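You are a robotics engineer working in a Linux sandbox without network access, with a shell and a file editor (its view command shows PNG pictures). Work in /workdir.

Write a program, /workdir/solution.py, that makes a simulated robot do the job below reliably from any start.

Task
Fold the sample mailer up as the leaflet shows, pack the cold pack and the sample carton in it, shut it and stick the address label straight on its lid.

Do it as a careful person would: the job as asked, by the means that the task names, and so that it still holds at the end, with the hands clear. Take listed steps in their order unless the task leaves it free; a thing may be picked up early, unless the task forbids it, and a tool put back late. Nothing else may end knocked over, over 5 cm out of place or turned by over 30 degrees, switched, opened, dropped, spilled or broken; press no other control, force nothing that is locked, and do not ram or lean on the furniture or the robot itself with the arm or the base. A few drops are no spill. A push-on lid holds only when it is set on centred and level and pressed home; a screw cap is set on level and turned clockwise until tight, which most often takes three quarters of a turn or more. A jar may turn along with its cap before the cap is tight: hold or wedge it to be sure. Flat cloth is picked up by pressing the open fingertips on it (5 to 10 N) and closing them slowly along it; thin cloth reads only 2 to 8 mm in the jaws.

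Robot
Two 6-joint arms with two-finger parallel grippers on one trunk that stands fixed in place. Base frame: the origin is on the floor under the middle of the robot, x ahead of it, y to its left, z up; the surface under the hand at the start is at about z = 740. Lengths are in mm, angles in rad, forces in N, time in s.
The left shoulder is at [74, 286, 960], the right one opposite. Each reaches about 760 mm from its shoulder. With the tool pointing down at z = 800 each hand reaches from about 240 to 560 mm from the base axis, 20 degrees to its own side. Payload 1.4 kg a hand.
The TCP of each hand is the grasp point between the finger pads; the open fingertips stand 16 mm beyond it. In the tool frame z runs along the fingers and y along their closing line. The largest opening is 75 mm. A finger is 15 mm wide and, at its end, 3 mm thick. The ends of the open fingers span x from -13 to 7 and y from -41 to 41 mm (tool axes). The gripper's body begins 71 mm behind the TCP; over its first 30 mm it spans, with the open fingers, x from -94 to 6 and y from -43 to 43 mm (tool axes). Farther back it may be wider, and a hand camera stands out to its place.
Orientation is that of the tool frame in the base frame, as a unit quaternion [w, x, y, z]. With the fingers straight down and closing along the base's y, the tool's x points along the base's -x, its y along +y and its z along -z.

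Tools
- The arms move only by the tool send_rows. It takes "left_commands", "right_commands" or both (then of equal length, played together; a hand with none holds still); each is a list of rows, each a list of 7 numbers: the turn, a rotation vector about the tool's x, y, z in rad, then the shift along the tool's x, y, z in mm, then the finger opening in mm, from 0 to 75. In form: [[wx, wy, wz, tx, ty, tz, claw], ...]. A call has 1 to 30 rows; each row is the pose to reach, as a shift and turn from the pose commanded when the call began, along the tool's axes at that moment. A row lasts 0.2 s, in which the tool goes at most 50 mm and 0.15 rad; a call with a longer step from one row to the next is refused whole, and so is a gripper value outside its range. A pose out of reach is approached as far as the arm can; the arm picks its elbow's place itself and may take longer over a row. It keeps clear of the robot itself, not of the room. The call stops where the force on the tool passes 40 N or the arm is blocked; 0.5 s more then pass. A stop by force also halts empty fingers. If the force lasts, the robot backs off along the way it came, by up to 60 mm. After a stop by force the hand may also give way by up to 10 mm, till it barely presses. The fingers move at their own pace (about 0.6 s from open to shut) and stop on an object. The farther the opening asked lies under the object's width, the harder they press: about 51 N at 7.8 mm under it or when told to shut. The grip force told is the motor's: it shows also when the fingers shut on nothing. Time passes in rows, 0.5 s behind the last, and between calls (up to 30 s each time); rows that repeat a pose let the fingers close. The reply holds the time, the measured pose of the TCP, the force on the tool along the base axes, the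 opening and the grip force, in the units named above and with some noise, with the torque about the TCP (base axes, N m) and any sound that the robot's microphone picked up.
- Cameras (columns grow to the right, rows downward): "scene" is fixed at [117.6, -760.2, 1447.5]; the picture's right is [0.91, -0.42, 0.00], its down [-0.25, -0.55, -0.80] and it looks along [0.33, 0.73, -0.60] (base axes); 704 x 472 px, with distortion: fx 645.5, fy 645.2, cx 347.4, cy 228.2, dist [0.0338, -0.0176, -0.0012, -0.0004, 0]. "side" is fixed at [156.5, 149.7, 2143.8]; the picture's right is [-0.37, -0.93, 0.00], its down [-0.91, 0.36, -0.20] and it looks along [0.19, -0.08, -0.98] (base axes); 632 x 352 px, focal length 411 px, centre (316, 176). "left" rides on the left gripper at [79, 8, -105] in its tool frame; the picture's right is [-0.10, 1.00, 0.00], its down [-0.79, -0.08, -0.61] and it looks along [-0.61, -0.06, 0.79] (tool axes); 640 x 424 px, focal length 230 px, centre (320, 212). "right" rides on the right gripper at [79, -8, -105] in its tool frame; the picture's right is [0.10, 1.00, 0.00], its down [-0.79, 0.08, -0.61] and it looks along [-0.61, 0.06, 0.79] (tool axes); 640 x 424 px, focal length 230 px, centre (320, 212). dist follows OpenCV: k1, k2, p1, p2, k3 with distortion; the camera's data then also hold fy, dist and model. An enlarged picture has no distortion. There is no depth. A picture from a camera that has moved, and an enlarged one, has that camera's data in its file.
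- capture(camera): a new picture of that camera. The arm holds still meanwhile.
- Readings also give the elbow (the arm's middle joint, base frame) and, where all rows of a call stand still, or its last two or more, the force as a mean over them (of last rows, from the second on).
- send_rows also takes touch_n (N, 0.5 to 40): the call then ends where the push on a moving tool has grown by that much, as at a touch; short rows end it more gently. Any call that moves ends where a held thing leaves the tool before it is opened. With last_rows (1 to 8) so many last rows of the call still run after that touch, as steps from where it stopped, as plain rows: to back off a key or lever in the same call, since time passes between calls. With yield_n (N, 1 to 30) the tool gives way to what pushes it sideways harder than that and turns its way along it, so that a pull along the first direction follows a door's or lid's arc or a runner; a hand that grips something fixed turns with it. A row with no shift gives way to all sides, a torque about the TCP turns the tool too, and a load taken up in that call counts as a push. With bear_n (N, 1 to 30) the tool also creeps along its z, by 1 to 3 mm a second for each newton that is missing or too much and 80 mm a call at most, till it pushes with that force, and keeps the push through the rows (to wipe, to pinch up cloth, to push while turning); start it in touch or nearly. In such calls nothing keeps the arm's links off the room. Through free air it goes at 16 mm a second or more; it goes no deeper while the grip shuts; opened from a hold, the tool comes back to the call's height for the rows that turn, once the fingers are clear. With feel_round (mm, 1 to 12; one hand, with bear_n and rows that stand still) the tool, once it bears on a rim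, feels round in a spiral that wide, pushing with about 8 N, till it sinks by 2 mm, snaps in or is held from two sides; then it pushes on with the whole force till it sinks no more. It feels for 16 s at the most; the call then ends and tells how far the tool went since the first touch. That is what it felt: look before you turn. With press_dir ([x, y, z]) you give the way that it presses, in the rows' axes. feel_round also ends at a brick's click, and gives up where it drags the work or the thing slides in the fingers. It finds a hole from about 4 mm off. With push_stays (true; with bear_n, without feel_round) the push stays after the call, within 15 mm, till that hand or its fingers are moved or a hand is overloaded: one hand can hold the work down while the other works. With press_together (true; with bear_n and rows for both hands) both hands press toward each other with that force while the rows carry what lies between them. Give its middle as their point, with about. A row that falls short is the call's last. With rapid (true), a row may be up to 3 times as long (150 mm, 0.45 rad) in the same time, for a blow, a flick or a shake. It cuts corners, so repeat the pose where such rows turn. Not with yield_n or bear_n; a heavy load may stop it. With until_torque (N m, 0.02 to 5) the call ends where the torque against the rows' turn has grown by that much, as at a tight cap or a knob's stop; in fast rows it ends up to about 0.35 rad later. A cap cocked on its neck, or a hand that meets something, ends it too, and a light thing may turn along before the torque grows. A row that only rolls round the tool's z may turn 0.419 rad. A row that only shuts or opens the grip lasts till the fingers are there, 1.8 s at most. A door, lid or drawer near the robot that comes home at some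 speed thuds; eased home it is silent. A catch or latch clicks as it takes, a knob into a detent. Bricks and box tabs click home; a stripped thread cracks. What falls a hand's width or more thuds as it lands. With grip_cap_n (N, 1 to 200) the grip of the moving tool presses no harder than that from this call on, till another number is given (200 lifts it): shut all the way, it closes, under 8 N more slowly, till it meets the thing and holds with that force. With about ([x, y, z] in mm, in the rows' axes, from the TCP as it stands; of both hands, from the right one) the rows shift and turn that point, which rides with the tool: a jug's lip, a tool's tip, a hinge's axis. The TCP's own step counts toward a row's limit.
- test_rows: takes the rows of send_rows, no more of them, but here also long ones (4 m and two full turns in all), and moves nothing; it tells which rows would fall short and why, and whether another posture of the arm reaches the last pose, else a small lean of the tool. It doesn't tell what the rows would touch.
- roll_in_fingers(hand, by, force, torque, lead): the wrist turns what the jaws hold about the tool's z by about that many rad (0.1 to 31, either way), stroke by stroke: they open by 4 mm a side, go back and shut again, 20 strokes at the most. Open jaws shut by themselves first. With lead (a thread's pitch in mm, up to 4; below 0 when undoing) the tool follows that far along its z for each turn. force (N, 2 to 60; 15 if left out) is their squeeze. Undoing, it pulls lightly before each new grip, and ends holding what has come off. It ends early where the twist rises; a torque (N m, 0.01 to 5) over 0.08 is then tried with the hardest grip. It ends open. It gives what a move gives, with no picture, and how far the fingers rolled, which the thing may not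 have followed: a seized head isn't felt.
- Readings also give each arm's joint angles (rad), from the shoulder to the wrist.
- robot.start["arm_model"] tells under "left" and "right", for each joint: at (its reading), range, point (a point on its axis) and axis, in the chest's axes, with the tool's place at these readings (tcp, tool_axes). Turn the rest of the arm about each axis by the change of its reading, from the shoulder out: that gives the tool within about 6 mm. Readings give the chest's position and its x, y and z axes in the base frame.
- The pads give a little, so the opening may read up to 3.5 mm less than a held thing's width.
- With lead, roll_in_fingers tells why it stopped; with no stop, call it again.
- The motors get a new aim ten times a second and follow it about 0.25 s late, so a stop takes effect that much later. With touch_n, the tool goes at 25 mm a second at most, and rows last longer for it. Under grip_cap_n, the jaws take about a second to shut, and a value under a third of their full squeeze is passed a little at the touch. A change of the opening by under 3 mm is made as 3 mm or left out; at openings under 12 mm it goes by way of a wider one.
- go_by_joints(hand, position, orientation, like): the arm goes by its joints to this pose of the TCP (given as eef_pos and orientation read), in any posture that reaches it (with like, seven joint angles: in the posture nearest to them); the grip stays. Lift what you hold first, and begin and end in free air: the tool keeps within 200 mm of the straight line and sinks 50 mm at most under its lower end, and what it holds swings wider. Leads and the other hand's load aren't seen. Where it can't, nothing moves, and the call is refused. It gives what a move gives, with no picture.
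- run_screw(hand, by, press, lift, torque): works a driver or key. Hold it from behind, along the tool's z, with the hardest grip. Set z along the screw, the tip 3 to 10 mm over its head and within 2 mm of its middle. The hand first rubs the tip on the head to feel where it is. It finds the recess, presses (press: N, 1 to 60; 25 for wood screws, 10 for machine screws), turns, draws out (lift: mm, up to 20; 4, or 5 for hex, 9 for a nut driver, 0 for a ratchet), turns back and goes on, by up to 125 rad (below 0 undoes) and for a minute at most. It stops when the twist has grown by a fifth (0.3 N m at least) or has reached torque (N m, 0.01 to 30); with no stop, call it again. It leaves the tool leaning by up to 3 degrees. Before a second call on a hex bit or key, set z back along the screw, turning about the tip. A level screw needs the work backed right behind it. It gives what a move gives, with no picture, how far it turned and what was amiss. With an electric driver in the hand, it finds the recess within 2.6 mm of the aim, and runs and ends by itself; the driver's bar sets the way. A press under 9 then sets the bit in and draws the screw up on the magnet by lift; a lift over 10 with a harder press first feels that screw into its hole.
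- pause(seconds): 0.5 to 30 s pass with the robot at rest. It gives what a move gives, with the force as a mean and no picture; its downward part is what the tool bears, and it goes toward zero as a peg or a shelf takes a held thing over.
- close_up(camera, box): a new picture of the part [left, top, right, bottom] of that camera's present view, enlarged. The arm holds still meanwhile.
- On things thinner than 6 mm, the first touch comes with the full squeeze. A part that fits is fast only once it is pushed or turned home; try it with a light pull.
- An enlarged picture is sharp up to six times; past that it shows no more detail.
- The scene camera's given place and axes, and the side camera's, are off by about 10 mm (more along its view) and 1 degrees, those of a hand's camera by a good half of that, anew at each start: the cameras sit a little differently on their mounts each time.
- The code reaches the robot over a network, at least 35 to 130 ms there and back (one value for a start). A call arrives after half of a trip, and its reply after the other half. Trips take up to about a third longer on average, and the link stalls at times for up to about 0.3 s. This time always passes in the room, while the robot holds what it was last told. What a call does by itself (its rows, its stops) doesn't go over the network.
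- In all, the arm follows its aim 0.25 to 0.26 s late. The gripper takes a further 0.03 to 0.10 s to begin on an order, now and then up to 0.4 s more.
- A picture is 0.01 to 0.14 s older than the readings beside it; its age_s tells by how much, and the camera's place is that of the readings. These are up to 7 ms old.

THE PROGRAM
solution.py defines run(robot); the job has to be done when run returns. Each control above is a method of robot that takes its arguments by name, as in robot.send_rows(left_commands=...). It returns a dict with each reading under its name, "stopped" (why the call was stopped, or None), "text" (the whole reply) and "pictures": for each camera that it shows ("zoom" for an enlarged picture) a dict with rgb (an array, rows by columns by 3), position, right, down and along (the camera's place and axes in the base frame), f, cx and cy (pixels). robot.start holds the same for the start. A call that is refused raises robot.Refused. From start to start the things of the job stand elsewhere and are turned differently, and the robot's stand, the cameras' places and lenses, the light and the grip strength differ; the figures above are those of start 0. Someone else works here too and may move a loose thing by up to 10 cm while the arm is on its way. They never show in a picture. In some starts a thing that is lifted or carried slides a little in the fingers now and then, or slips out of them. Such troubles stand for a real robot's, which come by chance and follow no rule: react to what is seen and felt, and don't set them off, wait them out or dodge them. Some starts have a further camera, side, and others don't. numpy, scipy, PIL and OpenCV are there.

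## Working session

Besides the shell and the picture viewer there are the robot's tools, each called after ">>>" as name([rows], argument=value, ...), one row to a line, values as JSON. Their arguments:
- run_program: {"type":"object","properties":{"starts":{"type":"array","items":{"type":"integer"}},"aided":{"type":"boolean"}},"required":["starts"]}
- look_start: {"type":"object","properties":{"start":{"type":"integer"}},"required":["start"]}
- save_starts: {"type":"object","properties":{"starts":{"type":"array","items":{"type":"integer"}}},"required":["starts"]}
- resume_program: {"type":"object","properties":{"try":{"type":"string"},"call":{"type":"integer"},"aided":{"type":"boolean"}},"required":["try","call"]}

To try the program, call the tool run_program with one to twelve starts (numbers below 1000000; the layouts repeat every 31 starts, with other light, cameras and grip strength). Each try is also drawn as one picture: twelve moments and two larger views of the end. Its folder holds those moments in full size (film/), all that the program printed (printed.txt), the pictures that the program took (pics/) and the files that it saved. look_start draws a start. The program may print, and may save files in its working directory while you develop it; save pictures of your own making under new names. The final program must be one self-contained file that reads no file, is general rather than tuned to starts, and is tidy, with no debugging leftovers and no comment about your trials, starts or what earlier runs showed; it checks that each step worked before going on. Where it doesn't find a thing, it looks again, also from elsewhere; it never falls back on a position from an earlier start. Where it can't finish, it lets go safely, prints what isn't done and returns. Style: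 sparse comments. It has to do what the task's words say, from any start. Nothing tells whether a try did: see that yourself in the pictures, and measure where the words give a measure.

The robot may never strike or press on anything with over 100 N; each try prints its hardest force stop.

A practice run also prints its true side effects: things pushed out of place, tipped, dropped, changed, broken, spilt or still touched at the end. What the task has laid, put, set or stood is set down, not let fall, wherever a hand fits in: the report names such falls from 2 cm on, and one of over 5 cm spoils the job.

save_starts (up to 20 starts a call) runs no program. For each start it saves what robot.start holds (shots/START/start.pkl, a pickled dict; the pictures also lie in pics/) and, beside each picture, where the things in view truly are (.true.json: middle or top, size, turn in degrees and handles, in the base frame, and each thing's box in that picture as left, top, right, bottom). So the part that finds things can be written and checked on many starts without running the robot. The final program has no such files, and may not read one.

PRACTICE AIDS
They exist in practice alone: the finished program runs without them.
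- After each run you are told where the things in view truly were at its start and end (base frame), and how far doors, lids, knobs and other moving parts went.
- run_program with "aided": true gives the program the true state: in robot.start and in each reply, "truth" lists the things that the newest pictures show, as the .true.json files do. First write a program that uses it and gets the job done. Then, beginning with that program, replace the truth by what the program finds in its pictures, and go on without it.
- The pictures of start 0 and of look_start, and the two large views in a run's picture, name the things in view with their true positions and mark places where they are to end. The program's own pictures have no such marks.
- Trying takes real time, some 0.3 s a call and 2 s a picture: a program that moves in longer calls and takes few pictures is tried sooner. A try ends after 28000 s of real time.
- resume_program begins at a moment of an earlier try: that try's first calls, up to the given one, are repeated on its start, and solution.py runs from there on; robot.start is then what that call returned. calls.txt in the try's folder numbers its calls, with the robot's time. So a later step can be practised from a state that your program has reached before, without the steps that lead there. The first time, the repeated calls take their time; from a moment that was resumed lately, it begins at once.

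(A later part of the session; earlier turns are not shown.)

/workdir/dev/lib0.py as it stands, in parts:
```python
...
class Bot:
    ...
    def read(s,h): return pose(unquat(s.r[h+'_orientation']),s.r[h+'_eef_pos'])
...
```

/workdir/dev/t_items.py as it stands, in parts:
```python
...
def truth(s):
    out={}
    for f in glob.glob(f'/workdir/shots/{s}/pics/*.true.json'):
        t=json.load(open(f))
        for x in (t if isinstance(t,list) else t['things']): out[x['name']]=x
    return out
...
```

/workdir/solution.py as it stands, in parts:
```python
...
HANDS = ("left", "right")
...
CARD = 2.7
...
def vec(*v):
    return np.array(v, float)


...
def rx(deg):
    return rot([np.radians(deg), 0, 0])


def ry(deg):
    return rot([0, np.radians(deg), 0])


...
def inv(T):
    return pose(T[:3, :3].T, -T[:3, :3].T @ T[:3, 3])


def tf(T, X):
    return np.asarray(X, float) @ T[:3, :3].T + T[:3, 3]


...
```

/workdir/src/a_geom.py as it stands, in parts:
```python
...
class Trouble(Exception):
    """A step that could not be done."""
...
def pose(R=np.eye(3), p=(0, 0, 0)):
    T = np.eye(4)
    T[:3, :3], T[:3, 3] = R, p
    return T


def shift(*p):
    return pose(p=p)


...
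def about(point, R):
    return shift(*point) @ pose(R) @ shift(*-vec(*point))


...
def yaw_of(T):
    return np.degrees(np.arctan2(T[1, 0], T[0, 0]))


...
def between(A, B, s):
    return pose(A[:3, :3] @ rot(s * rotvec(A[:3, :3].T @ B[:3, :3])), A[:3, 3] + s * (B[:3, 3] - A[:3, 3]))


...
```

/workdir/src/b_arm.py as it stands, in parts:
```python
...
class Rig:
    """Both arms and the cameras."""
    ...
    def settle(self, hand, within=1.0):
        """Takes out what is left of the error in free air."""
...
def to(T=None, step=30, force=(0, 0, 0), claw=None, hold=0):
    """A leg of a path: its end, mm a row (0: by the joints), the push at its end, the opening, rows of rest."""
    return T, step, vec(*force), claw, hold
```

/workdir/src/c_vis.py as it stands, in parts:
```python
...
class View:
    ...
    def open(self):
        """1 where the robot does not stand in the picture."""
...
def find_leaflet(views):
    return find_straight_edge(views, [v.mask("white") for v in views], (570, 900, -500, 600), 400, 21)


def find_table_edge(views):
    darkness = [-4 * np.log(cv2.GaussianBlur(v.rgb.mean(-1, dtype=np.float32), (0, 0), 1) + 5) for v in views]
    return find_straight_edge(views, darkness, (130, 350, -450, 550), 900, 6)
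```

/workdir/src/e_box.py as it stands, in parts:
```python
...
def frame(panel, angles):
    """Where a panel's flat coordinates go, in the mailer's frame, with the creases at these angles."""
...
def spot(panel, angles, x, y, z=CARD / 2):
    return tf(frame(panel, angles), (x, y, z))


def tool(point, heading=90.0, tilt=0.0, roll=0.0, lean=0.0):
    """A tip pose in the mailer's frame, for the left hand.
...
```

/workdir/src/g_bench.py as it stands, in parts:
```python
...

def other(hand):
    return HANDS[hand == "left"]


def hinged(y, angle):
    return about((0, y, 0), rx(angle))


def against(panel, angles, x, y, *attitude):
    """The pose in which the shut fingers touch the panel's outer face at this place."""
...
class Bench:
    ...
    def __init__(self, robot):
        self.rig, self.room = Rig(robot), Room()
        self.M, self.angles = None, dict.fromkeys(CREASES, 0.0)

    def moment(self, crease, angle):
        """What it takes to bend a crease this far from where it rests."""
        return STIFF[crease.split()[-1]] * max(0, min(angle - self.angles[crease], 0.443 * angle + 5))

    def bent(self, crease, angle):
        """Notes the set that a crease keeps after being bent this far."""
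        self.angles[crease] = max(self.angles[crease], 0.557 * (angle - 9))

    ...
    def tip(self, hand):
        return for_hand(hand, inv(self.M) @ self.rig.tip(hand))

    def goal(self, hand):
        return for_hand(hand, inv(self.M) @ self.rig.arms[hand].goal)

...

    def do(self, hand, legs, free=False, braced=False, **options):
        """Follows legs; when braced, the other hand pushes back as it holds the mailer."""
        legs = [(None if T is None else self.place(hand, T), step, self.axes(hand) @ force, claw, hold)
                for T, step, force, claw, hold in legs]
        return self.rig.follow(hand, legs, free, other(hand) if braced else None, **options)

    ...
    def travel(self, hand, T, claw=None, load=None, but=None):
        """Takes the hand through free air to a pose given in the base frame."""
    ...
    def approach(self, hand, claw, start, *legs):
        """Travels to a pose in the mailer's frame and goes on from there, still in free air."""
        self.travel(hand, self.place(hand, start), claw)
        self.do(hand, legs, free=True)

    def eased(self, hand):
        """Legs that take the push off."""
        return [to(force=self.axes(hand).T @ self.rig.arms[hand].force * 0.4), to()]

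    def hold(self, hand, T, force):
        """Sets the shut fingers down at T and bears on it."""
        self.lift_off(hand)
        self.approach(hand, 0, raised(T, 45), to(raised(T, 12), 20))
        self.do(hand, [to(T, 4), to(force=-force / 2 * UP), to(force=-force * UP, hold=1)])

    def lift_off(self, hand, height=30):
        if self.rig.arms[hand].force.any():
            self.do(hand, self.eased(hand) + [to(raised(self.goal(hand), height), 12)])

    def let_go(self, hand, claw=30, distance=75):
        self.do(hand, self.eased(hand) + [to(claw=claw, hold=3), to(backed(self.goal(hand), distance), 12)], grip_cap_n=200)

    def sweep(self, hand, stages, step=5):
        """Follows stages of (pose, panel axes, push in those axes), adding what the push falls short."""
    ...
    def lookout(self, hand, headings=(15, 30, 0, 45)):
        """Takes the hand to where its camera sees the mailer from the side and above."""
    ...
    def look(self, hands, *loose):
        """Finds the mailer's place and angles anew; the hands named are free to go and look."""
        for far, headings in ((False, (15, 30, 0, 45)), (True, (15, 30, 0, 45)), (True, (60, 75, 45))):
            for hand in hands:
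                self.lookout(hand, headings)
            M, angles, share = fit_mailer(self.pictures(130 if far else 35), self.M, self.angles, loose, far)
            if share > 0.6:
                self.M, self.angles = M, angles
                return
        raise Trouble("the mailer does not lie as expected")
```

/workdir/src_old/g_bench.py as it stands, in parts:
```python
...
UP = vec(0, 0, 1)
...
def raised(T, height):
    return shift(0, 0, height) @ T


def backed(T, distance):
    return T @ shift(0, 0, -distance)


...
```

View /workdir/start0/pics/000_scene.png

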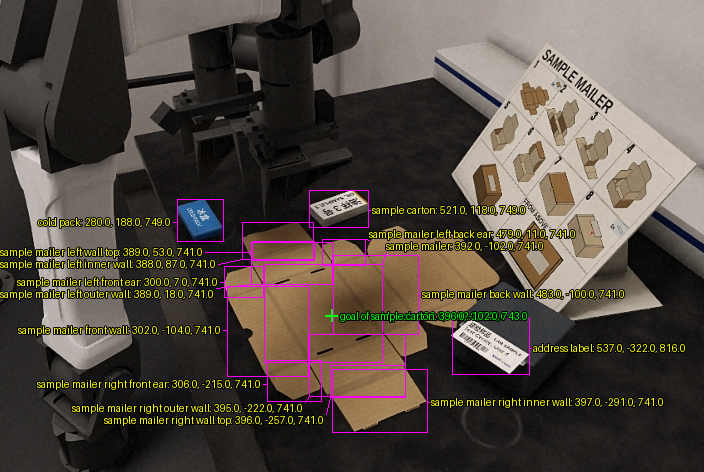

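```bash
cd /workdir; cat dev/t_items.py; cat dev/t_lay.py dev/t_push.py; cat > dev/t_tab.py <<'E'
import sys;sys.path.insert(0,'/workdir/dev')
from t_items import *
import pickle
for s in range(31):
    st=pickle.load(open(f'/workdir/shots/{s}/start.pkl','rb'));t=truth(s);rig=Rig(type('R',(),{'start':st}))
    V=list(rig.lenses.values());a,L=find_leaflet(V);b,E=find_table_edge(V)
    f=lambda n:'%4.0f %4.0f %4.0f'%(*t[n]['centre'][:2],t[n]['yaw']) if n in t else '?'
    print(f'{s:2d}','M',f('sample mailer'),'| cold',f('cold pack'),'| cart',f('sample carton'),'| lab',f('address label'),'| leaf %.0f %.0f %.0f'%(*L[:2,3],yaw_of(L)),'| edge %.0f %.0f'%(E[0,3],yaw_of(E)),'scene y %.0f'%st['pictures']['scene']['position'][1])
E
python dev/t_tab.py
```

```text
import sys;sys.path.insert(0,'/workdir/dev')
from opt import *
import json
def truth(s):
    out={}
    for f in glob.glob(f'/workdir/shots/{s}/pics/*.true.json'):
        t=json.load(open(f))
        for x in (t if isinstance(t,list) else t['things']): out[x['name']]=x
    return out
if __name__=='__main__':
  room=Room()
  for s in range(31):
    t=truth(s);L=f'{s:2d} M'+str(t['sample mailer']['centre'][:2])+' %4.0f'%t['sample mailer']['yaw']
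    for n in('cold pack','sample carton'):
        if n not in t: L+=' | ?';continue
        c=vec(*t[n]['centre']);y=t[n]['yaw'];d=c[:2]-shoulder('left')[:2];off=wrap(y-np.degrees(np.arctan2(d[1],d[0])),180)
        best=max((min(room.ease('left',[tool((*c[:2],742+z),y+f,tl) for z in(0,90)],75),1)-abs(tl-20)/1000,tl) for f in(0,180) for tl in(20,30,40))
        L+=f" | {c[:2]} {t[n]['size']} r{np.linalg.norm(d):.0f} off{off:4.0f} {best[0]:5.2f} t{best[1]}"
    if 'address label' in t: L+=f" | {t['address label']['centre']} {t['address label']['yaw']}"
    print(L.replace('.0','').replace('. ',' ').replace('.]',']'))
import sys;sys.path.insert(0,'/workdir/dev')
from opt import *
def about(point,R): return shift(*point)@pose(R)@shift(*-vec(*point))
room=Room()
for M in (flat(392,91,-89),flat(392,0,-90),flat(440,90,-90),flat(392,91,-60),flat(392,91,-120)):
  print('box',M[:2,3],yaw_of(M))
  for head in (90,105,120,135,150,165,180):
    L=f'{head:4d} '
    for el in (5,10,15,20,25,30,35,40,45):
        H=shift(0,-13,0)@tool((0,0,0),head,90,-90)
        P=M@shift(15,0,65.5)@about((0,22,0),rx(-el))@H
        L+=' %5.2f/%3.0f'%(margin('right',P),min(99,room.clearance(P,10)))
    print(L)
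import sys,time;sys.path.insert(0,'dev')
from lay import *
np.set_printoptions(precision=0,suppress=True)
rng=np.random.default_rng(0)
def room_of(s):
    d=truth(s);room=Room();room.edge=vec(0,250)
    t=d['address label'];room.blocks['feeder']=Block(flat(*t['centre'][:2],t['yaw'])@shift(0,50,0),(58,70),78)
    room.blocks['leaflet']=Block(flat(850,50,0),(130,280),200)
    return d,room
if __name__=='__main__':
  for s in range(31):
    d,room=room_of(s);m=d['sample mailer'];M=flat(*m['centre'][:2],m['yaw'])
    rim=np.r_[RIM*(1,1),RIM+(45,0)]
    goal=next(g for g in(flat(385,y,-90) for y in range(0,200,10)) if room.blocks['feeder'].beside(tf(g,np.c_[rim,rim[:,0]*0])).min()>15)
    t=time.time();log=[];near=99
    for k in range(16):
        if np.linalg.norm((M-goal)[:2,3])<10 and abs(wrap(yaw_of(M)+90))<3.5: break
        for st in plan_strokes(room,M,goal):
            h,poses=stroke_poses(room,M,*st)
            if h: break
        else: log.append('NONE');break
        e=st[2][-1];L=np.linalg.norm(carried(e,st[0][None])[0]-st[0]);q=st[0]
        n=rng.normal()*.15*L/300+rng.normal()*.01
        M=M@flat(e[0],e[1],np.degrees(e[2]),0)@shift(*q,0)@flat(*rng.normal(size=2)*3,np.degrees(n),0)@shift(*-q,0);log.append(h[0]+str(int(L)))
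        near=min(near,min(b.beside(tf(M,np.c_[RIM,RIM[:,0]*0])).min() for b in room.blocks.values()))
    print(s,int(m['yaw']),goal[1,3],' '.join(log),'near',int(near),'%.1fs'%((time.time()-t)/max(1,len(log))))
 0 M  392 -102  -89 | cold  280  188  -86 | cart  521  118 -172 | lab  537 -322  -70 | leaf 738 -8 -13 | edge 222 -2 scene y -760
 1 M  504  105 -164 | cold  574  336 -133 | cart  437  335  -13 | lab  543 -312 -119 | leaf 806 -12 6 | edge 270 -2 scene y -489
 2 M  453  106  -95 | cold  661  385  107 | cart  370  441 -147 | lab  457 -328  -52 | leaf 758 20 12 | edge 262 2 scene y -1041
 3 M  540  -55   63 | cold  505  376  177 | cart  487  210  154 | lab  432 -361 -118 | leaf 802 -4 -9 | edge 274 -2 scene y 792
 4 M  474   64  138 | cold  613  269  -15 | cart  504  356   10 | lab  655 -391  -56 | leaf 830 152 4 | edge 278 0 scene y -609
 5 M  387   43  -11 | cold  607  479   46 | cart  482  431  103 | lab  537 -177  -89 | leaf 754 84 -4 | edge 230 0 scene y -475
 6 M  407   -3  -98 | cold  558  307 -143 | cart  386  350   45 | lab  641 -278  -96 | leaf 786 64 12 | edge 274 -2 scene y 682
 7 M  344  135  -82 | cold  612  365  -84 | cart  564  526  -21 | lab  425 -259  -57 | leaf 762 204 -6 | edge 234 -2 scene y 918
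 8 M  451   19 -155 | cold  335  244  -38 | cart  373  404  -22 | lab  413 -388  -55 | leaf 670 -100 -7 | edge 190 0 scene y 693
 9 M  426  170    2 | cold  593  321   45 | cart  472  583   51 | lab  582 -142 -130 | leaf 750 224 0 | edge 258 2 scene y 904
10 M  465   16  121 | cold  509  386 -133 | cart  341  332 -120 | lab  486 -392 -127 | leaf 726 -60 15 | edge 210 -2 scene y -626
11 M  424  235  174 | cold  436  531  106 | cart  310  416   20 | lab  531 -207  -60 | leaf 750 100 0 | edge 218 0 scene y 918
12 M  411  109 -119 | cold  664  233  -61 | cart  510  472   47 | lab  513 -202 -122 | leaf 758 -24 9 | edge 278 -2 scene y -958
13 M  442  144 -107 | cold  609  322 -132 | cart  422  481   92 | lab  547 -182 -103 | leaf 802 284 6 | edge 322 2 scene y 1040
14 M  431  -21 -107 | cold  435  339  -26 | cart  310  442   87 | lab  482 -318  -96 | leaf 746 76 0 | edge 214 -2 scene y 869
15 M  431  145   57 | cold  545  401 -125 | cart  315  576   92 | lab  417 -281  -84 | leaf 654 256 -3 | edge 174 2 scene y 1419
16 M  441  112  -89 | cold  543  429  109 | cart  361  412  177 | lab  485 -301  -54 | leaf 754 -260 13 | edge 222 -2 scene y 574
17 M  529  -86  124 | cold  520  342   24 | cart  360  310   62 | lab  546 -391  -74 | leaf 742 32 12 | edge 234 0 scene y 607
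18 M  376  134  -76 | cold  595  405   60 | cart  470  385  141 | lab  495 -149 -103 | leaf 754 140 3 | edge 230 0 scene y 794
19 M  343  -11 -109 | cold  437  291 -127 | cart  303  308  133 | lab  387 -309 -122 | leaf 746 -20 -10 | edge 226 2 scene y 674
20 M  343   57  -73 | cold  351  457  -21 | cart  505  362 -180 | lab  302 -342  -54 | leaf 674 -28 4 | edge 174 -2 scene y 824
21 M  446  135   27 | cold  619  505  152 | cart  576  372 -179 | lab  447 -219 -126 | leaf 758 192 -3 | edge 278 0 scene y 712
22 M  338  105 -105 | cold  499  401  138 | cart  540  264    9 | lab  528 -309 -102 | leaf 674 136 12 | edge 218 -2 scene y -423
23 M  404    9  -26 | cold  599  387  -90 | cart  439  398    0 | lab  414 -316  -91 | leaf 846 -408 -7 | edge 242 -3 scene y -686
24 M  437   61  -51 | cold  443  501   93 | cart  307  430   -7 | lab  475 -290 -114 | leaf 710 100 9 | edge 246 -4 scene y -612
25 M  394   57  -34 | cold  526  418 -110 | cart  361  414  -48 | lab  428 -335  -73 | leaf 750 76 12 | edge 246 -3 scene y -969
26 M  532  -32  120 | cold  549  439 -114 | cart  567  227  -65 | lab  448 -380  -95 | leaf 802 -96 -2 | edge 326 -2 scene y -793
27 M  423   20  -24 | cold  462  459  -80 | cart  277  340   11 | lab  557 -226 -106 | leaf 718 4 -3 | edge 226 0 scene y -474
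28 M  410   21 -109 | cold  546  306  117 | cart  400  492  136 | lab  406 -326  -90 | leaf 654 60 10 | edge 238 2 scene y -698
29 M  295  -54  -73 | cold  515  212  -76 | cart  273  302  100 | lab  561 -289 -113 | leaf 670 0 13 | edge 178 -2 scene y -650
30 M  340    9 -104 | cold  372  285 -145 | cart  403  529  -74 | lab  487 -287 -110 | leaf 714 176 10 | edge 226 0 scene y -500
```

```bash
cd /workdir; cat > src/i_fold.py <<'E'


# ---------------------------------------------------------------- folding

LIFTED = "left back ear"


def ear_grip(front=0.0, back=0.0):
    """The left hand's grip on the back ear, with the creases before it at these angles."""
    return hinged(-59, front) @ frame(LIFTED, {LIFTED: 32, "back": back}) @ tool((-99, 92, CARD / 2), -5, 90, 90)


@insisting("the back ear does not lift off the table")
def lift_ear(b):
    """Walks the ear up by its edge, so that a finger fits under it."""
    def edge(angle, out, up=0):
        return raised(tool(spot(LIFTED, {LIFTED: angle}, -140.4 - out, 84, 0), 0, 8, 90), up)

    def inward(angle):
        return 6 * frame(LIFTED, {LIFTED: angle})[:3, 0]

    down = -2.5 * UP
    b.approach("left", 0, edge(0, 16, 50), to(edge(0, 16, 15), 20), to(edge(0, 16, -1), 5), to(force=down))
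    b.do("left", [to(edge(0, 2, -1), 4, down + (2.5, 0, 0)), to(force=down + (4.5, 0, 0)), to(force=inward(0) + down / 2, hold=1),
                  to(force=inward(0)), *[to(edge(k, 2), 3, inward(k)) for k in (9, 18, 27, 36)],
                  to(edge(36, 8), 8), to(edge(36, 22), 10), to(edge(18, 28, 20), 20)], braced=True)
    b.bent(LIFTED, 36)
    b.look(["left"], LIFTED)
    return b.angles[LIFTED] > 8


@insisting("the back ear could not be gripped")
def take_ear(b):
    if b.angles[LIFTED] < 8:
        lift_ear(b)
    grip = ear_grip()
    wide = shift(*12 * grip[:3, 1] * np.sign(grip[2, 1])) @ grip
    b.approach("left", 34, shift(-62, 0, 25) @ wide, to(shift(-58, 0, 0) @ wide, 10), to(wide, 8))
    b.do("left", [to(grip, 4, claw=0, hold=3)])
    if b.pinches("left"):
        b.angles[LIFTED] = 32
        return True
    b.let_go("left", 34, 60)
    b.look(["left"], LIFTED)
    return False


@insisting("the front wall does not stay up")
def crease_front(b):
    """Holds the front wall down and swings the rest of the blank up about its crease."""
    def lifted(k):
        return ear_grip(front=k), rx(k), (b.moment("front", k) + 40 * np.cos(np.radians(k))) / 151 * UP

    b.hold("right", tool((-20, -88, CARD), 30, 32, -30), 12)
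    b.sweep("left", [[lifted(k) for k in ks] for ks in ((10, 20, 30), (40, 50, 60), (70, 78))], 12)
    b.bent("front", 78)
    b.do("left", [to(ear_grip(front=k), 15) for k in (68, 58, 48, 38)])
    held = b.goal("right")
    b.do("right", b.eased("right") + [to(hinged(-59, -15) @ backed(held, 20), 8), to(raised(backed(held, 60), 30), 20)])
    b.do("left", [to(ear_grip(front=k), 12) for k in (28, 18, 8, 0)])
    b.look(["right"], "front")
    return b.angles["front"] > 22


@insisting("the back wall does not lift")
def lever_back(b):
    """Levers the back wall up by its ear, so that a finger fits under it."""
    def levered(k):
        return ear_grip(back=k), rx(k), 0.8 * b.moment("back", k) / 34 * UP

    b.hold("right", tool((-50, -28, CARD), 18, 52, -60), 20)
    if not b.pinches("left"):
        take_ear(b)
    b.sweep("left", [[levered(15), levered(30)], [levered(44)]], 3)
    b.bent("back", 44)
    rest = ear_grip(back=b.angles["back"])
    b.do("left", [to(rest, 4), to(claw=24, hold=2), to(backed(rest, 50), 10)], braced=True)
    b.angles[LIFTED] = 17
    b.look(["left"], "back", LIFTED)
    return b.angles["back"] > 10


@insisting("the back wall does not stay up")
def crease_back(b):
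    """Slips a finger under the back wall and bends that well past upright."""
    def under(x, z):
        return tool((x, 122, z), 5, 63, 90)

    def pushed(k, drag=None):
        y, slope = np.interp(k, (55, 114), (122, 118)), np.interp(k, (114, 158), (25, 37))
        drag = np.interp(k, (45, 80, 124, 140), (0, 0.3, 0.35, 0.3)) if drag is None else drag
        force = (b.moment("back", k) + 35 * np.cos(np.radians(k))) / (y - 59)
        return against("back" if y < 122 else "lid", {"back": k}, -55, y, 5, 90 - slope, 90), rx(k), force * vec(0, -drag, 1)

    b.approach("left", 0, under(-175, 30), to(under(-150, 4), 10), to(under(-115, 4), 8))
    b.do("left", [to(under(-85, 4), 6, (1, 0, 0.3)), to(under(-60, 7), 5, (1.5, 0, 1))])
    b.sweep("left", [[pushed(k) for k in ks] for ks in ((35,), (45, 55), (68, 80), (92, 104), (114, 124), (129,))])
    b.bent("back", 145)
    clear = pushed(55)[0]
    b.do("left", [to(T, 10, R @ push) for T, R, push in (pushed(k, 0.2) for k in (115, 100, 85, 72))]
         + [to(clear, 8), to(shift(-120, 0, 0) @ clear, 20), to(shift(-140, 0, 60) @ clear, 30)], braced=True)
    b.look(["left"], "back", "lid")
    return b.angles["back"] > 64


@insisting("the front wall could not be gripped")
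def take_front(b):
    """Grips the front wall, stands it upright and holds the mailer down by it."""
    def grip(k):
        return hinged(-59, 90 - k) @ tool((-52, -59, 26), 0, 36)

    around = pose(grip(68)[:3, :3], spot("front", b.angles, -52, -88, CARD))
    around = around @ shift(0, -18 * np.sign(around[1, 1]), 0)
    b.approach("left", 38, backed(around, 80), to(backed(around, 40), 15), to(around, 8))
    b.do("left", [to(grip(68), 4, -4 * UP, claw=0, hold=4)])
    if b.pinches("left"):
        b.do("left", [to(grip(91), 4, -6 * UP, hold=2)])
        b.angles["front"] = 90
        return True
    b.let_go("left", 38)
    b.look(["left"], "front")
    return False


def move_over(b, site):
    """Slides the mailer to the site with the left hand, which holds its front wall."""
    grip = pose(b.goal("left")[:3, :3], b.tip("left")[:3, 3])
    b.do("left", [to(force=-UP), to(inv(b.M) @ site @ grip, 6, -UP), to(force=-12 * UP, hold=1)])
    b.M = site
    b.look(["right"], "front", "back")


def raise_walls(b):
    b.hold("right", tool((-40, 80, CARD), 15, 38), 18)
    b.look(["left"])
    take_ear(b)
    crease_front(b)
    lever_back(b)
    crease_back(b)
    b.lift_off("right", 70)
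    b.look(HANDS, "front", "back")
    take_front(b)
    b.look(["right"], "front")
    move_over(b, b.sites[1])


@insisting("an ear does not stay in")
def fold_ear(b, hand, wall):
    """Bends an ear so far over that it springs back to a right angle."""
    ear, model = f"{hand} {wall} ear", f"left {wall} ear"
    end = 172 if wall == "back" else 164

    def pushed(k, share=1.0):
        angles = {**b.angles, model: k}
        if wall == "back":
            y, attitude = np.interp(k, (90, 140), (72, 66)), (np.interp(k, (0, 90, 165), (0, 30, 45)), 55, 75)
        else:
            y, attitude = -76, (np.interp(k, (0, 90, 165), (-10, 15, 6)), 45, 85)
        return against(model, angles, -127, y, *attitude), frame(model, angles)[:3, :3], share * b.moment(ear, k) / 42 * vec(0.2, 0, 1)

    start = pushed(min(0, b.angles[ear]) - 22)[0]
    b.approach(hand, 0, raised(backed(start, 60), 30), to(backed(start, 40), 20), to(start, 10))
    b.sweep(hand, [[pushed(k) for k in ks] for ks in ((0, 20, 40), (60, 80, 100), (120, 140), (155, end))], 8)
    back = [pushed(*stage) for stage in ((145, 0.4), (120, 0.2), (95, 0), (70, 0))]
    b.do(hand, [to(T, 12, R @ push) for T, R, push in back] + [to(raised(backed(back[-1][0], 50), 30), 20)], braced=True)
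    b.bent(ear, end - 8)
    b.look([hand], ear, wall)
    return b.angles[ear] > 78


@insisting("the back wall leans out too far")
def right_back(b):
    """Pushes the back wall upright again."""
    def behind(k):
        return against("back", {"back": k}, -62, 112, 0, 58, 90)

    start, clear = behind(min(74, b.angles["back"]) - 15), behind(66)
    b.approach("right", 0, shift(-110, 0, 10) @ start, to(start, 10))
    b.do("right", [to(behind(80), 5, (0, -1, 0)), to(behind(94), 5, (0, -4, 0), hold=2), to(behind(86), 3), to(clear, 6),
                   to(shift(-110, 0, 10) @ clear, 15)], braced=True)
    b.look(["right"], "back")
    return b.angles["back"] > 70


@insisting("the right ears could not be gripped together")
def pinch_ears(b):
    """Takes both right ears in one grip and draws them down, which stands the back wall upright."""
    def grip(z, y=11):
        return tool((-85, y, z), 0, 0, 90, 35)

    b.approach("right", 34, backed(grip(18), 110), to(backed(grip(18), 50), 15), to(grip(14), 6))
    b.do("right", [to(grip(5), 3), to(force=-4 * UP, hold=1)])
    floor, rise = b.tip("right")[2, 3], max(0, 87.5 - b.angles["back"])
    b.do("right", [to(grip(floor), 3), to(grip(floor + rise, 11 + rise / 4), 3, hold=1)])
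    b.rig.settle("right", 0.7)
    b.do("right", [to(claw=0, hold=12)], grip_cap_n=5)
    b.do("right", [to(grip(floor), 2, -7 * UP, hold=1), to(force=-11 * UP, hold=1)])
    b.do("right", [to(force=-11 * UP, hold=5)], grip_cap_n=200)
    before, b.angles["back"] = b.angles["back"], 88
    b.look([], "back")
    if b.pinches("right") and b.angles["back"] > 83:
        return True
    b.let_go("right", 34, 110)
    b.angles["back"] = before
    b.look(["right"], "back", "right back ear", "right front ear")
    return False


def fold_ears(b):
    fold_ear(b, "right", "back")
    fold_ear(b, "right", "front")
    if b.angles["back"] < 75:
        right_back(b)
    b.do("left", [to(hinged(-59, 3) @ b.goal("left"), 3, -10 * UP)])
    pinch_ears(b)
    b.let_go("left")
    b.look(["left"], "front", "back")
    fold_ear(b, "left", "back")
    fold_ear(b, "left", "front")


def wall_grip(z, gap=9.4, tilt=0):
    """The hand astride a side wall, its outer finger on the outer face."""
    return tool((gap / 2 - 89.8, -12, z), 0, tilt, 90, 19)


def seat_tabs(b, hand):
    """Draws the inner wall down in a light grip until its tabs click into the floor."""
    for _ in range(4):
        b.do(hand, [to(claw=0, hold=7)], grip_cap_n=7)
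        b.do(hand, [to(wall_grip(12), 2, -12 * UP, hold=1), to(wall_grip(6), 2, -14 * UP, hold=2)])
        if "click" in b.rig.heard:
            break
        b.do(hand, [to(force=-3 * UP), to(claw=17, hold=3), to(wall_grip(22), 4, hold=1)], grip_cap_n=200)
        b.do(hand, [to(claw=0, hold=5)])
    b.do(hand, [to(force=-10 * UP, claw=0, hold=4)], grip_cap_n=200)
    return "click" in b.rig.heard


@insisting("a side wall does not lock")
def roll_side(b, hand):
    """Raises the outer wall, rolls the inner one in over the ears and keeps hold of both."""
    outer, top, inner = (f"{hand} {part}" for part in ("outer", "top", "inner"))

    def pushed(up, over, tilt, gap=0, s=25, pull=0.0):
        angles = {"left outer": up, "left top": over / 2, "left inner": over / 2}
        place = ("left inner", angles, -158.1 - s, -12)
        T = against(*place, 0, tilt, 90, 19) if up + over < 190 else tool(spot(*place, 0), 0, tilt, 90, 19)
        force = max(b.moment(top, over / 2) / (s + 3), b.moment(outer, up) / (s + 3 + 63 * np.cos(np.radians(over))) if over < 30 else 0)
        return shift(*-gap / 2 * T[:3, 1] * np.sign(T[0, 1])) @ T, frame("left inner", angles)[:3, :3], force * vec(-pull, 0, 1)

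    holder, under = other(hand), tool((-195, -12, 6), 0, 50, 90, 19)
    held = b.goal(holder)
    b.travel(hand, b.place(hand, shift(-70, 0, 50) @ under), 0)
    b.do(holder, [to(force=-4 * UP), to(about((-88, 0, 0), ry(-8)) @ held, 5, hold=1)])
    b.do(hand, [to(shift(-50, 0, 0) @ under, 12), to(under, 8)], free=True)
    b.do(holder, [to(held, 5), to(force=-12 * UP, hold=1)])
    b.angles[outer] = 6
    b.look([], outer)
    b.sweep(hand, [[pushed(20, 3, 48, s=40), pushed(35, 6, 45, s=40), pushed(50, 14, 45, s=30)], [pushed(65, 24, 44), pushed(80, 40, 40)]], 8)
    T, R, push = pushed(80, 40, 40, 44)
    b.do(hand, [to(between(b.goal(hand), T, i / 4), 8, R @ push, claw=11 * i) for i in (1, 2, 3, 4)])
    b.sweep(hand, [[pushed(88, 62, 34, 44, pull=0.2), pushed(90, 90, 26, 44, pull=0.3)], [pushed(90, 110, 20, 44, 28, 0.2), pushed(90, 128, 14, 44, 32)]], 7)
    b.do(hand, [to(wall_grip(28, 44, 6), 4, -3 * UP), to(wall_grip(18, 44), 4, -2 * UP, hold=1)])
    b.rig.heard = ""
    for _ in range(3):
        if b.do(hand, [to(wall_grip(18, gap), 3, claw=gap) for gap in (36, 28, 20) if gap < b.gap(hand)] + [to(wall_grip(18), 3, claw=0, hold=4)]):
            break
    b.angles.update({outer: 90, top: 86, inner: 94, f"{hand} front ear": 90, f"{hand} back ear": 90})
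    if seat_tabs(b, hand):
        return True
    b.let_go(hand, 44, 100)
    b.look([hand], outer, top, inner)
    return False


def roll_sides(b):
    roll_side(b, "left")
    b.let_go("right", 24, 110)
    b.look(["right"], "right front ear", "right back ear")
    roll_side(b, "right")
    for hand in HANDS:
        b.let_go(hand)
    b.look(HANDS, "lid")
    for hand in HANDS:
        b.hold(hand, tool((-82.5, -2, 67), 0, 0, 0, 12), 25)
        b.lift_off(hand)
        b.lookout(hand)
    b.look(HANDS, "lid", "left outer", "right outer")
    if min(b.angles[wall] for wall in ("front", "back", "left outer", "right outer")) < 80:
        raise Trouble("the walls have sprung open")
E
cat > src/k_shut.py <<'E'


# ---------------------------------------------------------------- shutting the lid

@insisting("the lid could not be gripped")
def hold_lid(b):
    grip = frame("lid", b.angles) @ inv(frame("lid", {"back": 90})) @ tool((-62, 59, 122), 0, 70)
    b.approach("right", 40, backed(grip, 95), to(grip, 12, hold=1))
    b.do("right", [to(claw=0, hold=4)])
    held = b.pinches("right")
    if not held:
        b.let_go("right", 40, 95)
    b.look(["left"], "lid")
    return held


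def flap_leg(b, crease, angle):
    """The leg that brings a flap of the lid to this angle with one finger, the other one behind the lid."""
    model = crease.replace("right", "left")
    angles, gap = {**b.angles, model: angle}, np.interp(angle, (80, 115, 140, 172), (75, 52, 38, 8))
    x, y, tilt = (-48, 278.8, 64) if crease == "tuck" else (-118.7, 174, 70)
    T = tool(spot(model, angles, x, y, 0), np.interp(angle, (40, 140), (20, 0)), tilt)
    T = T @ shift(0, gap / 2 + np.interp(angle, (0, 60, 120), (7, 3, 0)), 0)
    return to(T, 9, frame(model, angles)[:3, 2] * b.moment(crease, angle) / 42 * np.interp(angle, (115, 140), (1, 0)), claw=gap)


def fold_flap(b, hand, crease):
    """Bends a flap flat onto the lid and keeps both in the grip."""
    start = flap_leg(b, crease, -28)[0]
    b.approach(hand, 75, backed(start, 50), to(start, 15))
    b.do(hand, [flap_leg(b, crease, k) for k in (0, 20, 40, 60, 80, 100, 115, 128, 140)], braced=True)
    b.do(hand, [flap_leg(b, crease, 156), to(flap_leg(b, crease, 172)[0], 5, claw=0, hold=4)])
    b.angles[crease] = 172


def release_flap(b, hand, crease):
    legs = [flap_leg(b, crease, k) for k in (156, 140, 128, 115, 102, 90, 70)]
    b.do(hand, [to(T, 6, claw=claw, hold=hold) for (T, _, _, claw, _), hold in zip(legs, (2, 1, 0, 1, 0, 0, 1))] + [to(backed(legs[-1][0], 55), 20)])
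    b.angles[crease] = 87


@insisting("the lid's flaps do not stay in")
def fold_flaps(b):
    hold_lid(b)
    if b.angles["tuck"] < 75:
        fold_flap(b, "left", "tuck")
        release_flap(b, "left", "tuck")
        b.look(["left"], "tuck", "lid")
    fold_flap(b, "left", "left wing")
    b.let_go("right", 40, 95)
    b.look(["right"], "lid")
    fold_flap(b, "right", "right wing")
    for hand in ("right", "left"):
        release_flap(b, hand, hand + " wing")
    b.look(HANDS, "lid", "tuck", "left wing", "right wing")
    return min(b.angles["left wing"], b.angles["right wing"]) > 78 and b.angles["tuck"] > 72


@insisting("the lid does not shut")
def shut_lid(b):
    """Lowers the lid with its tuck flap pinched inward, so that this passes behind the front wall."""
    def normal(angle):
        return frame("lid", {"back": 90, "lid": angle})[:3, 2]

    def on_lid(angle, radius, gap, force, lean=0):
        T = tool(spot("lid", {"back": 90, "lid": angle}, -22, 122.2 + radius, 0), 0, 14, 0, lean)
        return to(T @ shift(0, -gap / 2, 0), 7, force * normal(angle), claw=gap)

    def astride(angle, tuck, force, more=0):
        angles = {"back": 90, "lid": angle, "tuck": tuck}
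        span = spot("lid", angles, -22, 197, 0) - spot("tuck", angles, -22, 271, 0)
        return on_lid(angle, 75, np.linalg.norm(span) + more, force, np.degrees(np.arctan2(span[2], span[1])))

    def touch():
        _, y, z = tf(b.tip("left"), (0, b.gap("left") / 2, 0))
        return np.degrees(np.arctan2(59 - y, z - 65.5)), np.hypot(59 - y, z - 65.5)

    b.hold("right", tool((-86, -25, 66), 0, 45, 90), 12)
    start = on_lid(min(0, b.angles["lid"]) - 8, 100, 75, 0)[0]
    b.approach("left", 75, backed(start, 50), to(start, 12))
    b.do("left", [on_lid(k, 100, 75, force) for k, force in ((0, 1), *((k, 2.5) for k in range(10, 71, 10)), (55, 1), (35, 0))], braced=True)
    over = astride(42, 80, 0, 16)
    b.do("left", [to(backed(over[0], 25), 12, claw=over[3]), over], free=True)
    b.rig.settle("left")
    b.do("left", [astride(48, 80, 0.6, 10)], braced=True)
    b.do("left", [astride(48, 95, 0.3), astride(48, 110, 0.3), astride(48, 122, 0.3), astride(48, 122, 0.3, -5)[:4] + (3,)], braced=True, grip_cap_n=10)
    (angle, radius), grip = touch(), b.tip("left")
    b.do("left", [to(about((0, 59, 64.5), rx(k - angle)) @ grip, 6, 4 * (k - 40) / radius * normal(k)) for k in np.linspace(angle, 70, 4)], braced=True)
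    (angle, radius), lean = touch(), np.degrees(np.arcsin(b.tip("left")[2, 1]))
    b.do("left", [on_lid(angle, radius, b.gap("left") + 8, 2.2, lean - 8), on_lid(angle + 1, radius, 52, 2.6, 12), on_lid(angle + 3, radius, 70, 3, 4)], braced=True, grip_cap_n=200)
    b.do("left", [on_lid(83, radius, 75, 5, 2), on_lid(90, radius, 75, 6), to(force=-10 * UP, hold=2)], braced=True)
    b.angles.update({"lid": 88, "tuck": 90, "left wing": 90, "right wing": 90})
    for hand in HANDS:
        b.lift_off(hand)
    b.lookout("right")
    b.hold("left", tool((-22, -42, 66), 0, 14), 22)
    b.lift_off("left")
    b.look(HANDS, "lid")
    return b.angles["lid"] > 85
E
python - <<'E'
import re
p='/workdir/src/g_bench.py';s=open(p).read()
s=s.replace('''def other(hand):''','''def insisting(failure, tries=3):
    """Makes a step that tells whether it has worked be repeated until it has."""
    def wrap_step(step):
        @functools.wraps(step)
        def repeated(*args):
            if not any(step(*args) for _ in range(tries)):
                raise Trouble(failure)
        return repeated
    return wrap_step


def other(hand):''')
s=s.replace('''    def do(self, hand''','''    def pinches(self, hand):
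        """Whether the shut fingers have card between them."""
        return self.rig.arms[hand].claw == 0 and 1 < self.gap(hand) < 12

    def do(self, hand''')
s=s.replace('''        self.M, self.angles = None, dict.fromkeys(CREASES, 0.0)
''','''        self.M, self.angles = None, dict.fromkeys(CREASES, 0.0)
        self.survey = self.sites = None
''')
s=s.replace('''                self.M, self.angles = M, angles
                return
''','''                self.M, self.angles = M, angles
            if share > 0.6 or not hands:
                return
''')
s=s.replace('''the hands named are free to go and look."""''','''the hands named are free to go and look.

        With no hand free, unclear pictures leave all as it was expected.
        """''')
open(p,'w').write(s)
E
cat dev/opt.py | head -20
```

```text
import glob,itertools,numpy as np
exec(''.join(open(f).read() for f in sorted(glob.glob('/workdir/src/?_*.py'))))
np.set_printoptions(precision=1,suppress=True,linewidth=200)
BALL=np.vstack([np.eye(3),-np.eye(3),[(a,b,c) for a in(-1,1) for b in(-1,1) for c in(-1,1)]]);BALL=BALL/np.linalg.norm(BALL,axis=1)[:,None]
PLACES=((380,0),(405,0),(380,80),(405,80))
def cloud(h,q,claw,depth=45):
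    H=hull(claw);pts=links(h,q)[1]
    return np.vstack([tf(forward(h,q),H[H[:,2]<-depth])]+[p+38*BALL for p in(pts[3],pts[4],.7*pts[3]+.3*pts[2])])
def poly_dist(Q,poly):
    A=poly;B=np.roll(poly,-1,0);d=B-A;t=np.clip(((Q[:,None]-A)*d).sum(-1)/(d*d).sum(-1),0,1)
    dist=np.linalg.norm(Q[:,None]-A-t[...,None]*d,axis=-1).min(1)
    cr=((A[:,1]>Q[:,None,1])!=(B[:,1]>Q[:,None,1]))&(Q[:,None,0]<d[:,0]*(Q[:,None,1]-A[:,1])/(d[:,1]+1e-12)+A[:,0])
    return np.where(cr.sum(1)%2,0,dist)
def dense(gap):
    P=[(x,s*(gap/2+t),-d) for d in range(0,88,6) for s in(-1,1) for t in(0,3+.2*d) for x in np.linspace(7,-13-.75*max(0,d-25),2+d//12)]
    P+=[(x,y,z) for x in np.linspace(-94,6,11) for y in np.linspace(-48,48,9) for z in(-87,-102,-117) if z==-87 or abs(y)==48 or x in(-94,6)]
    H=hull(gap);return np.vstack([P,H[H[:,2]<-118],H[-8:]])
def panels(T,angles,gap=0,skip=(),depth=25):
    H=dense(gap);P=tf(T,H[H[:,2]<-depth]);out={}
    for p in PANELS:
```

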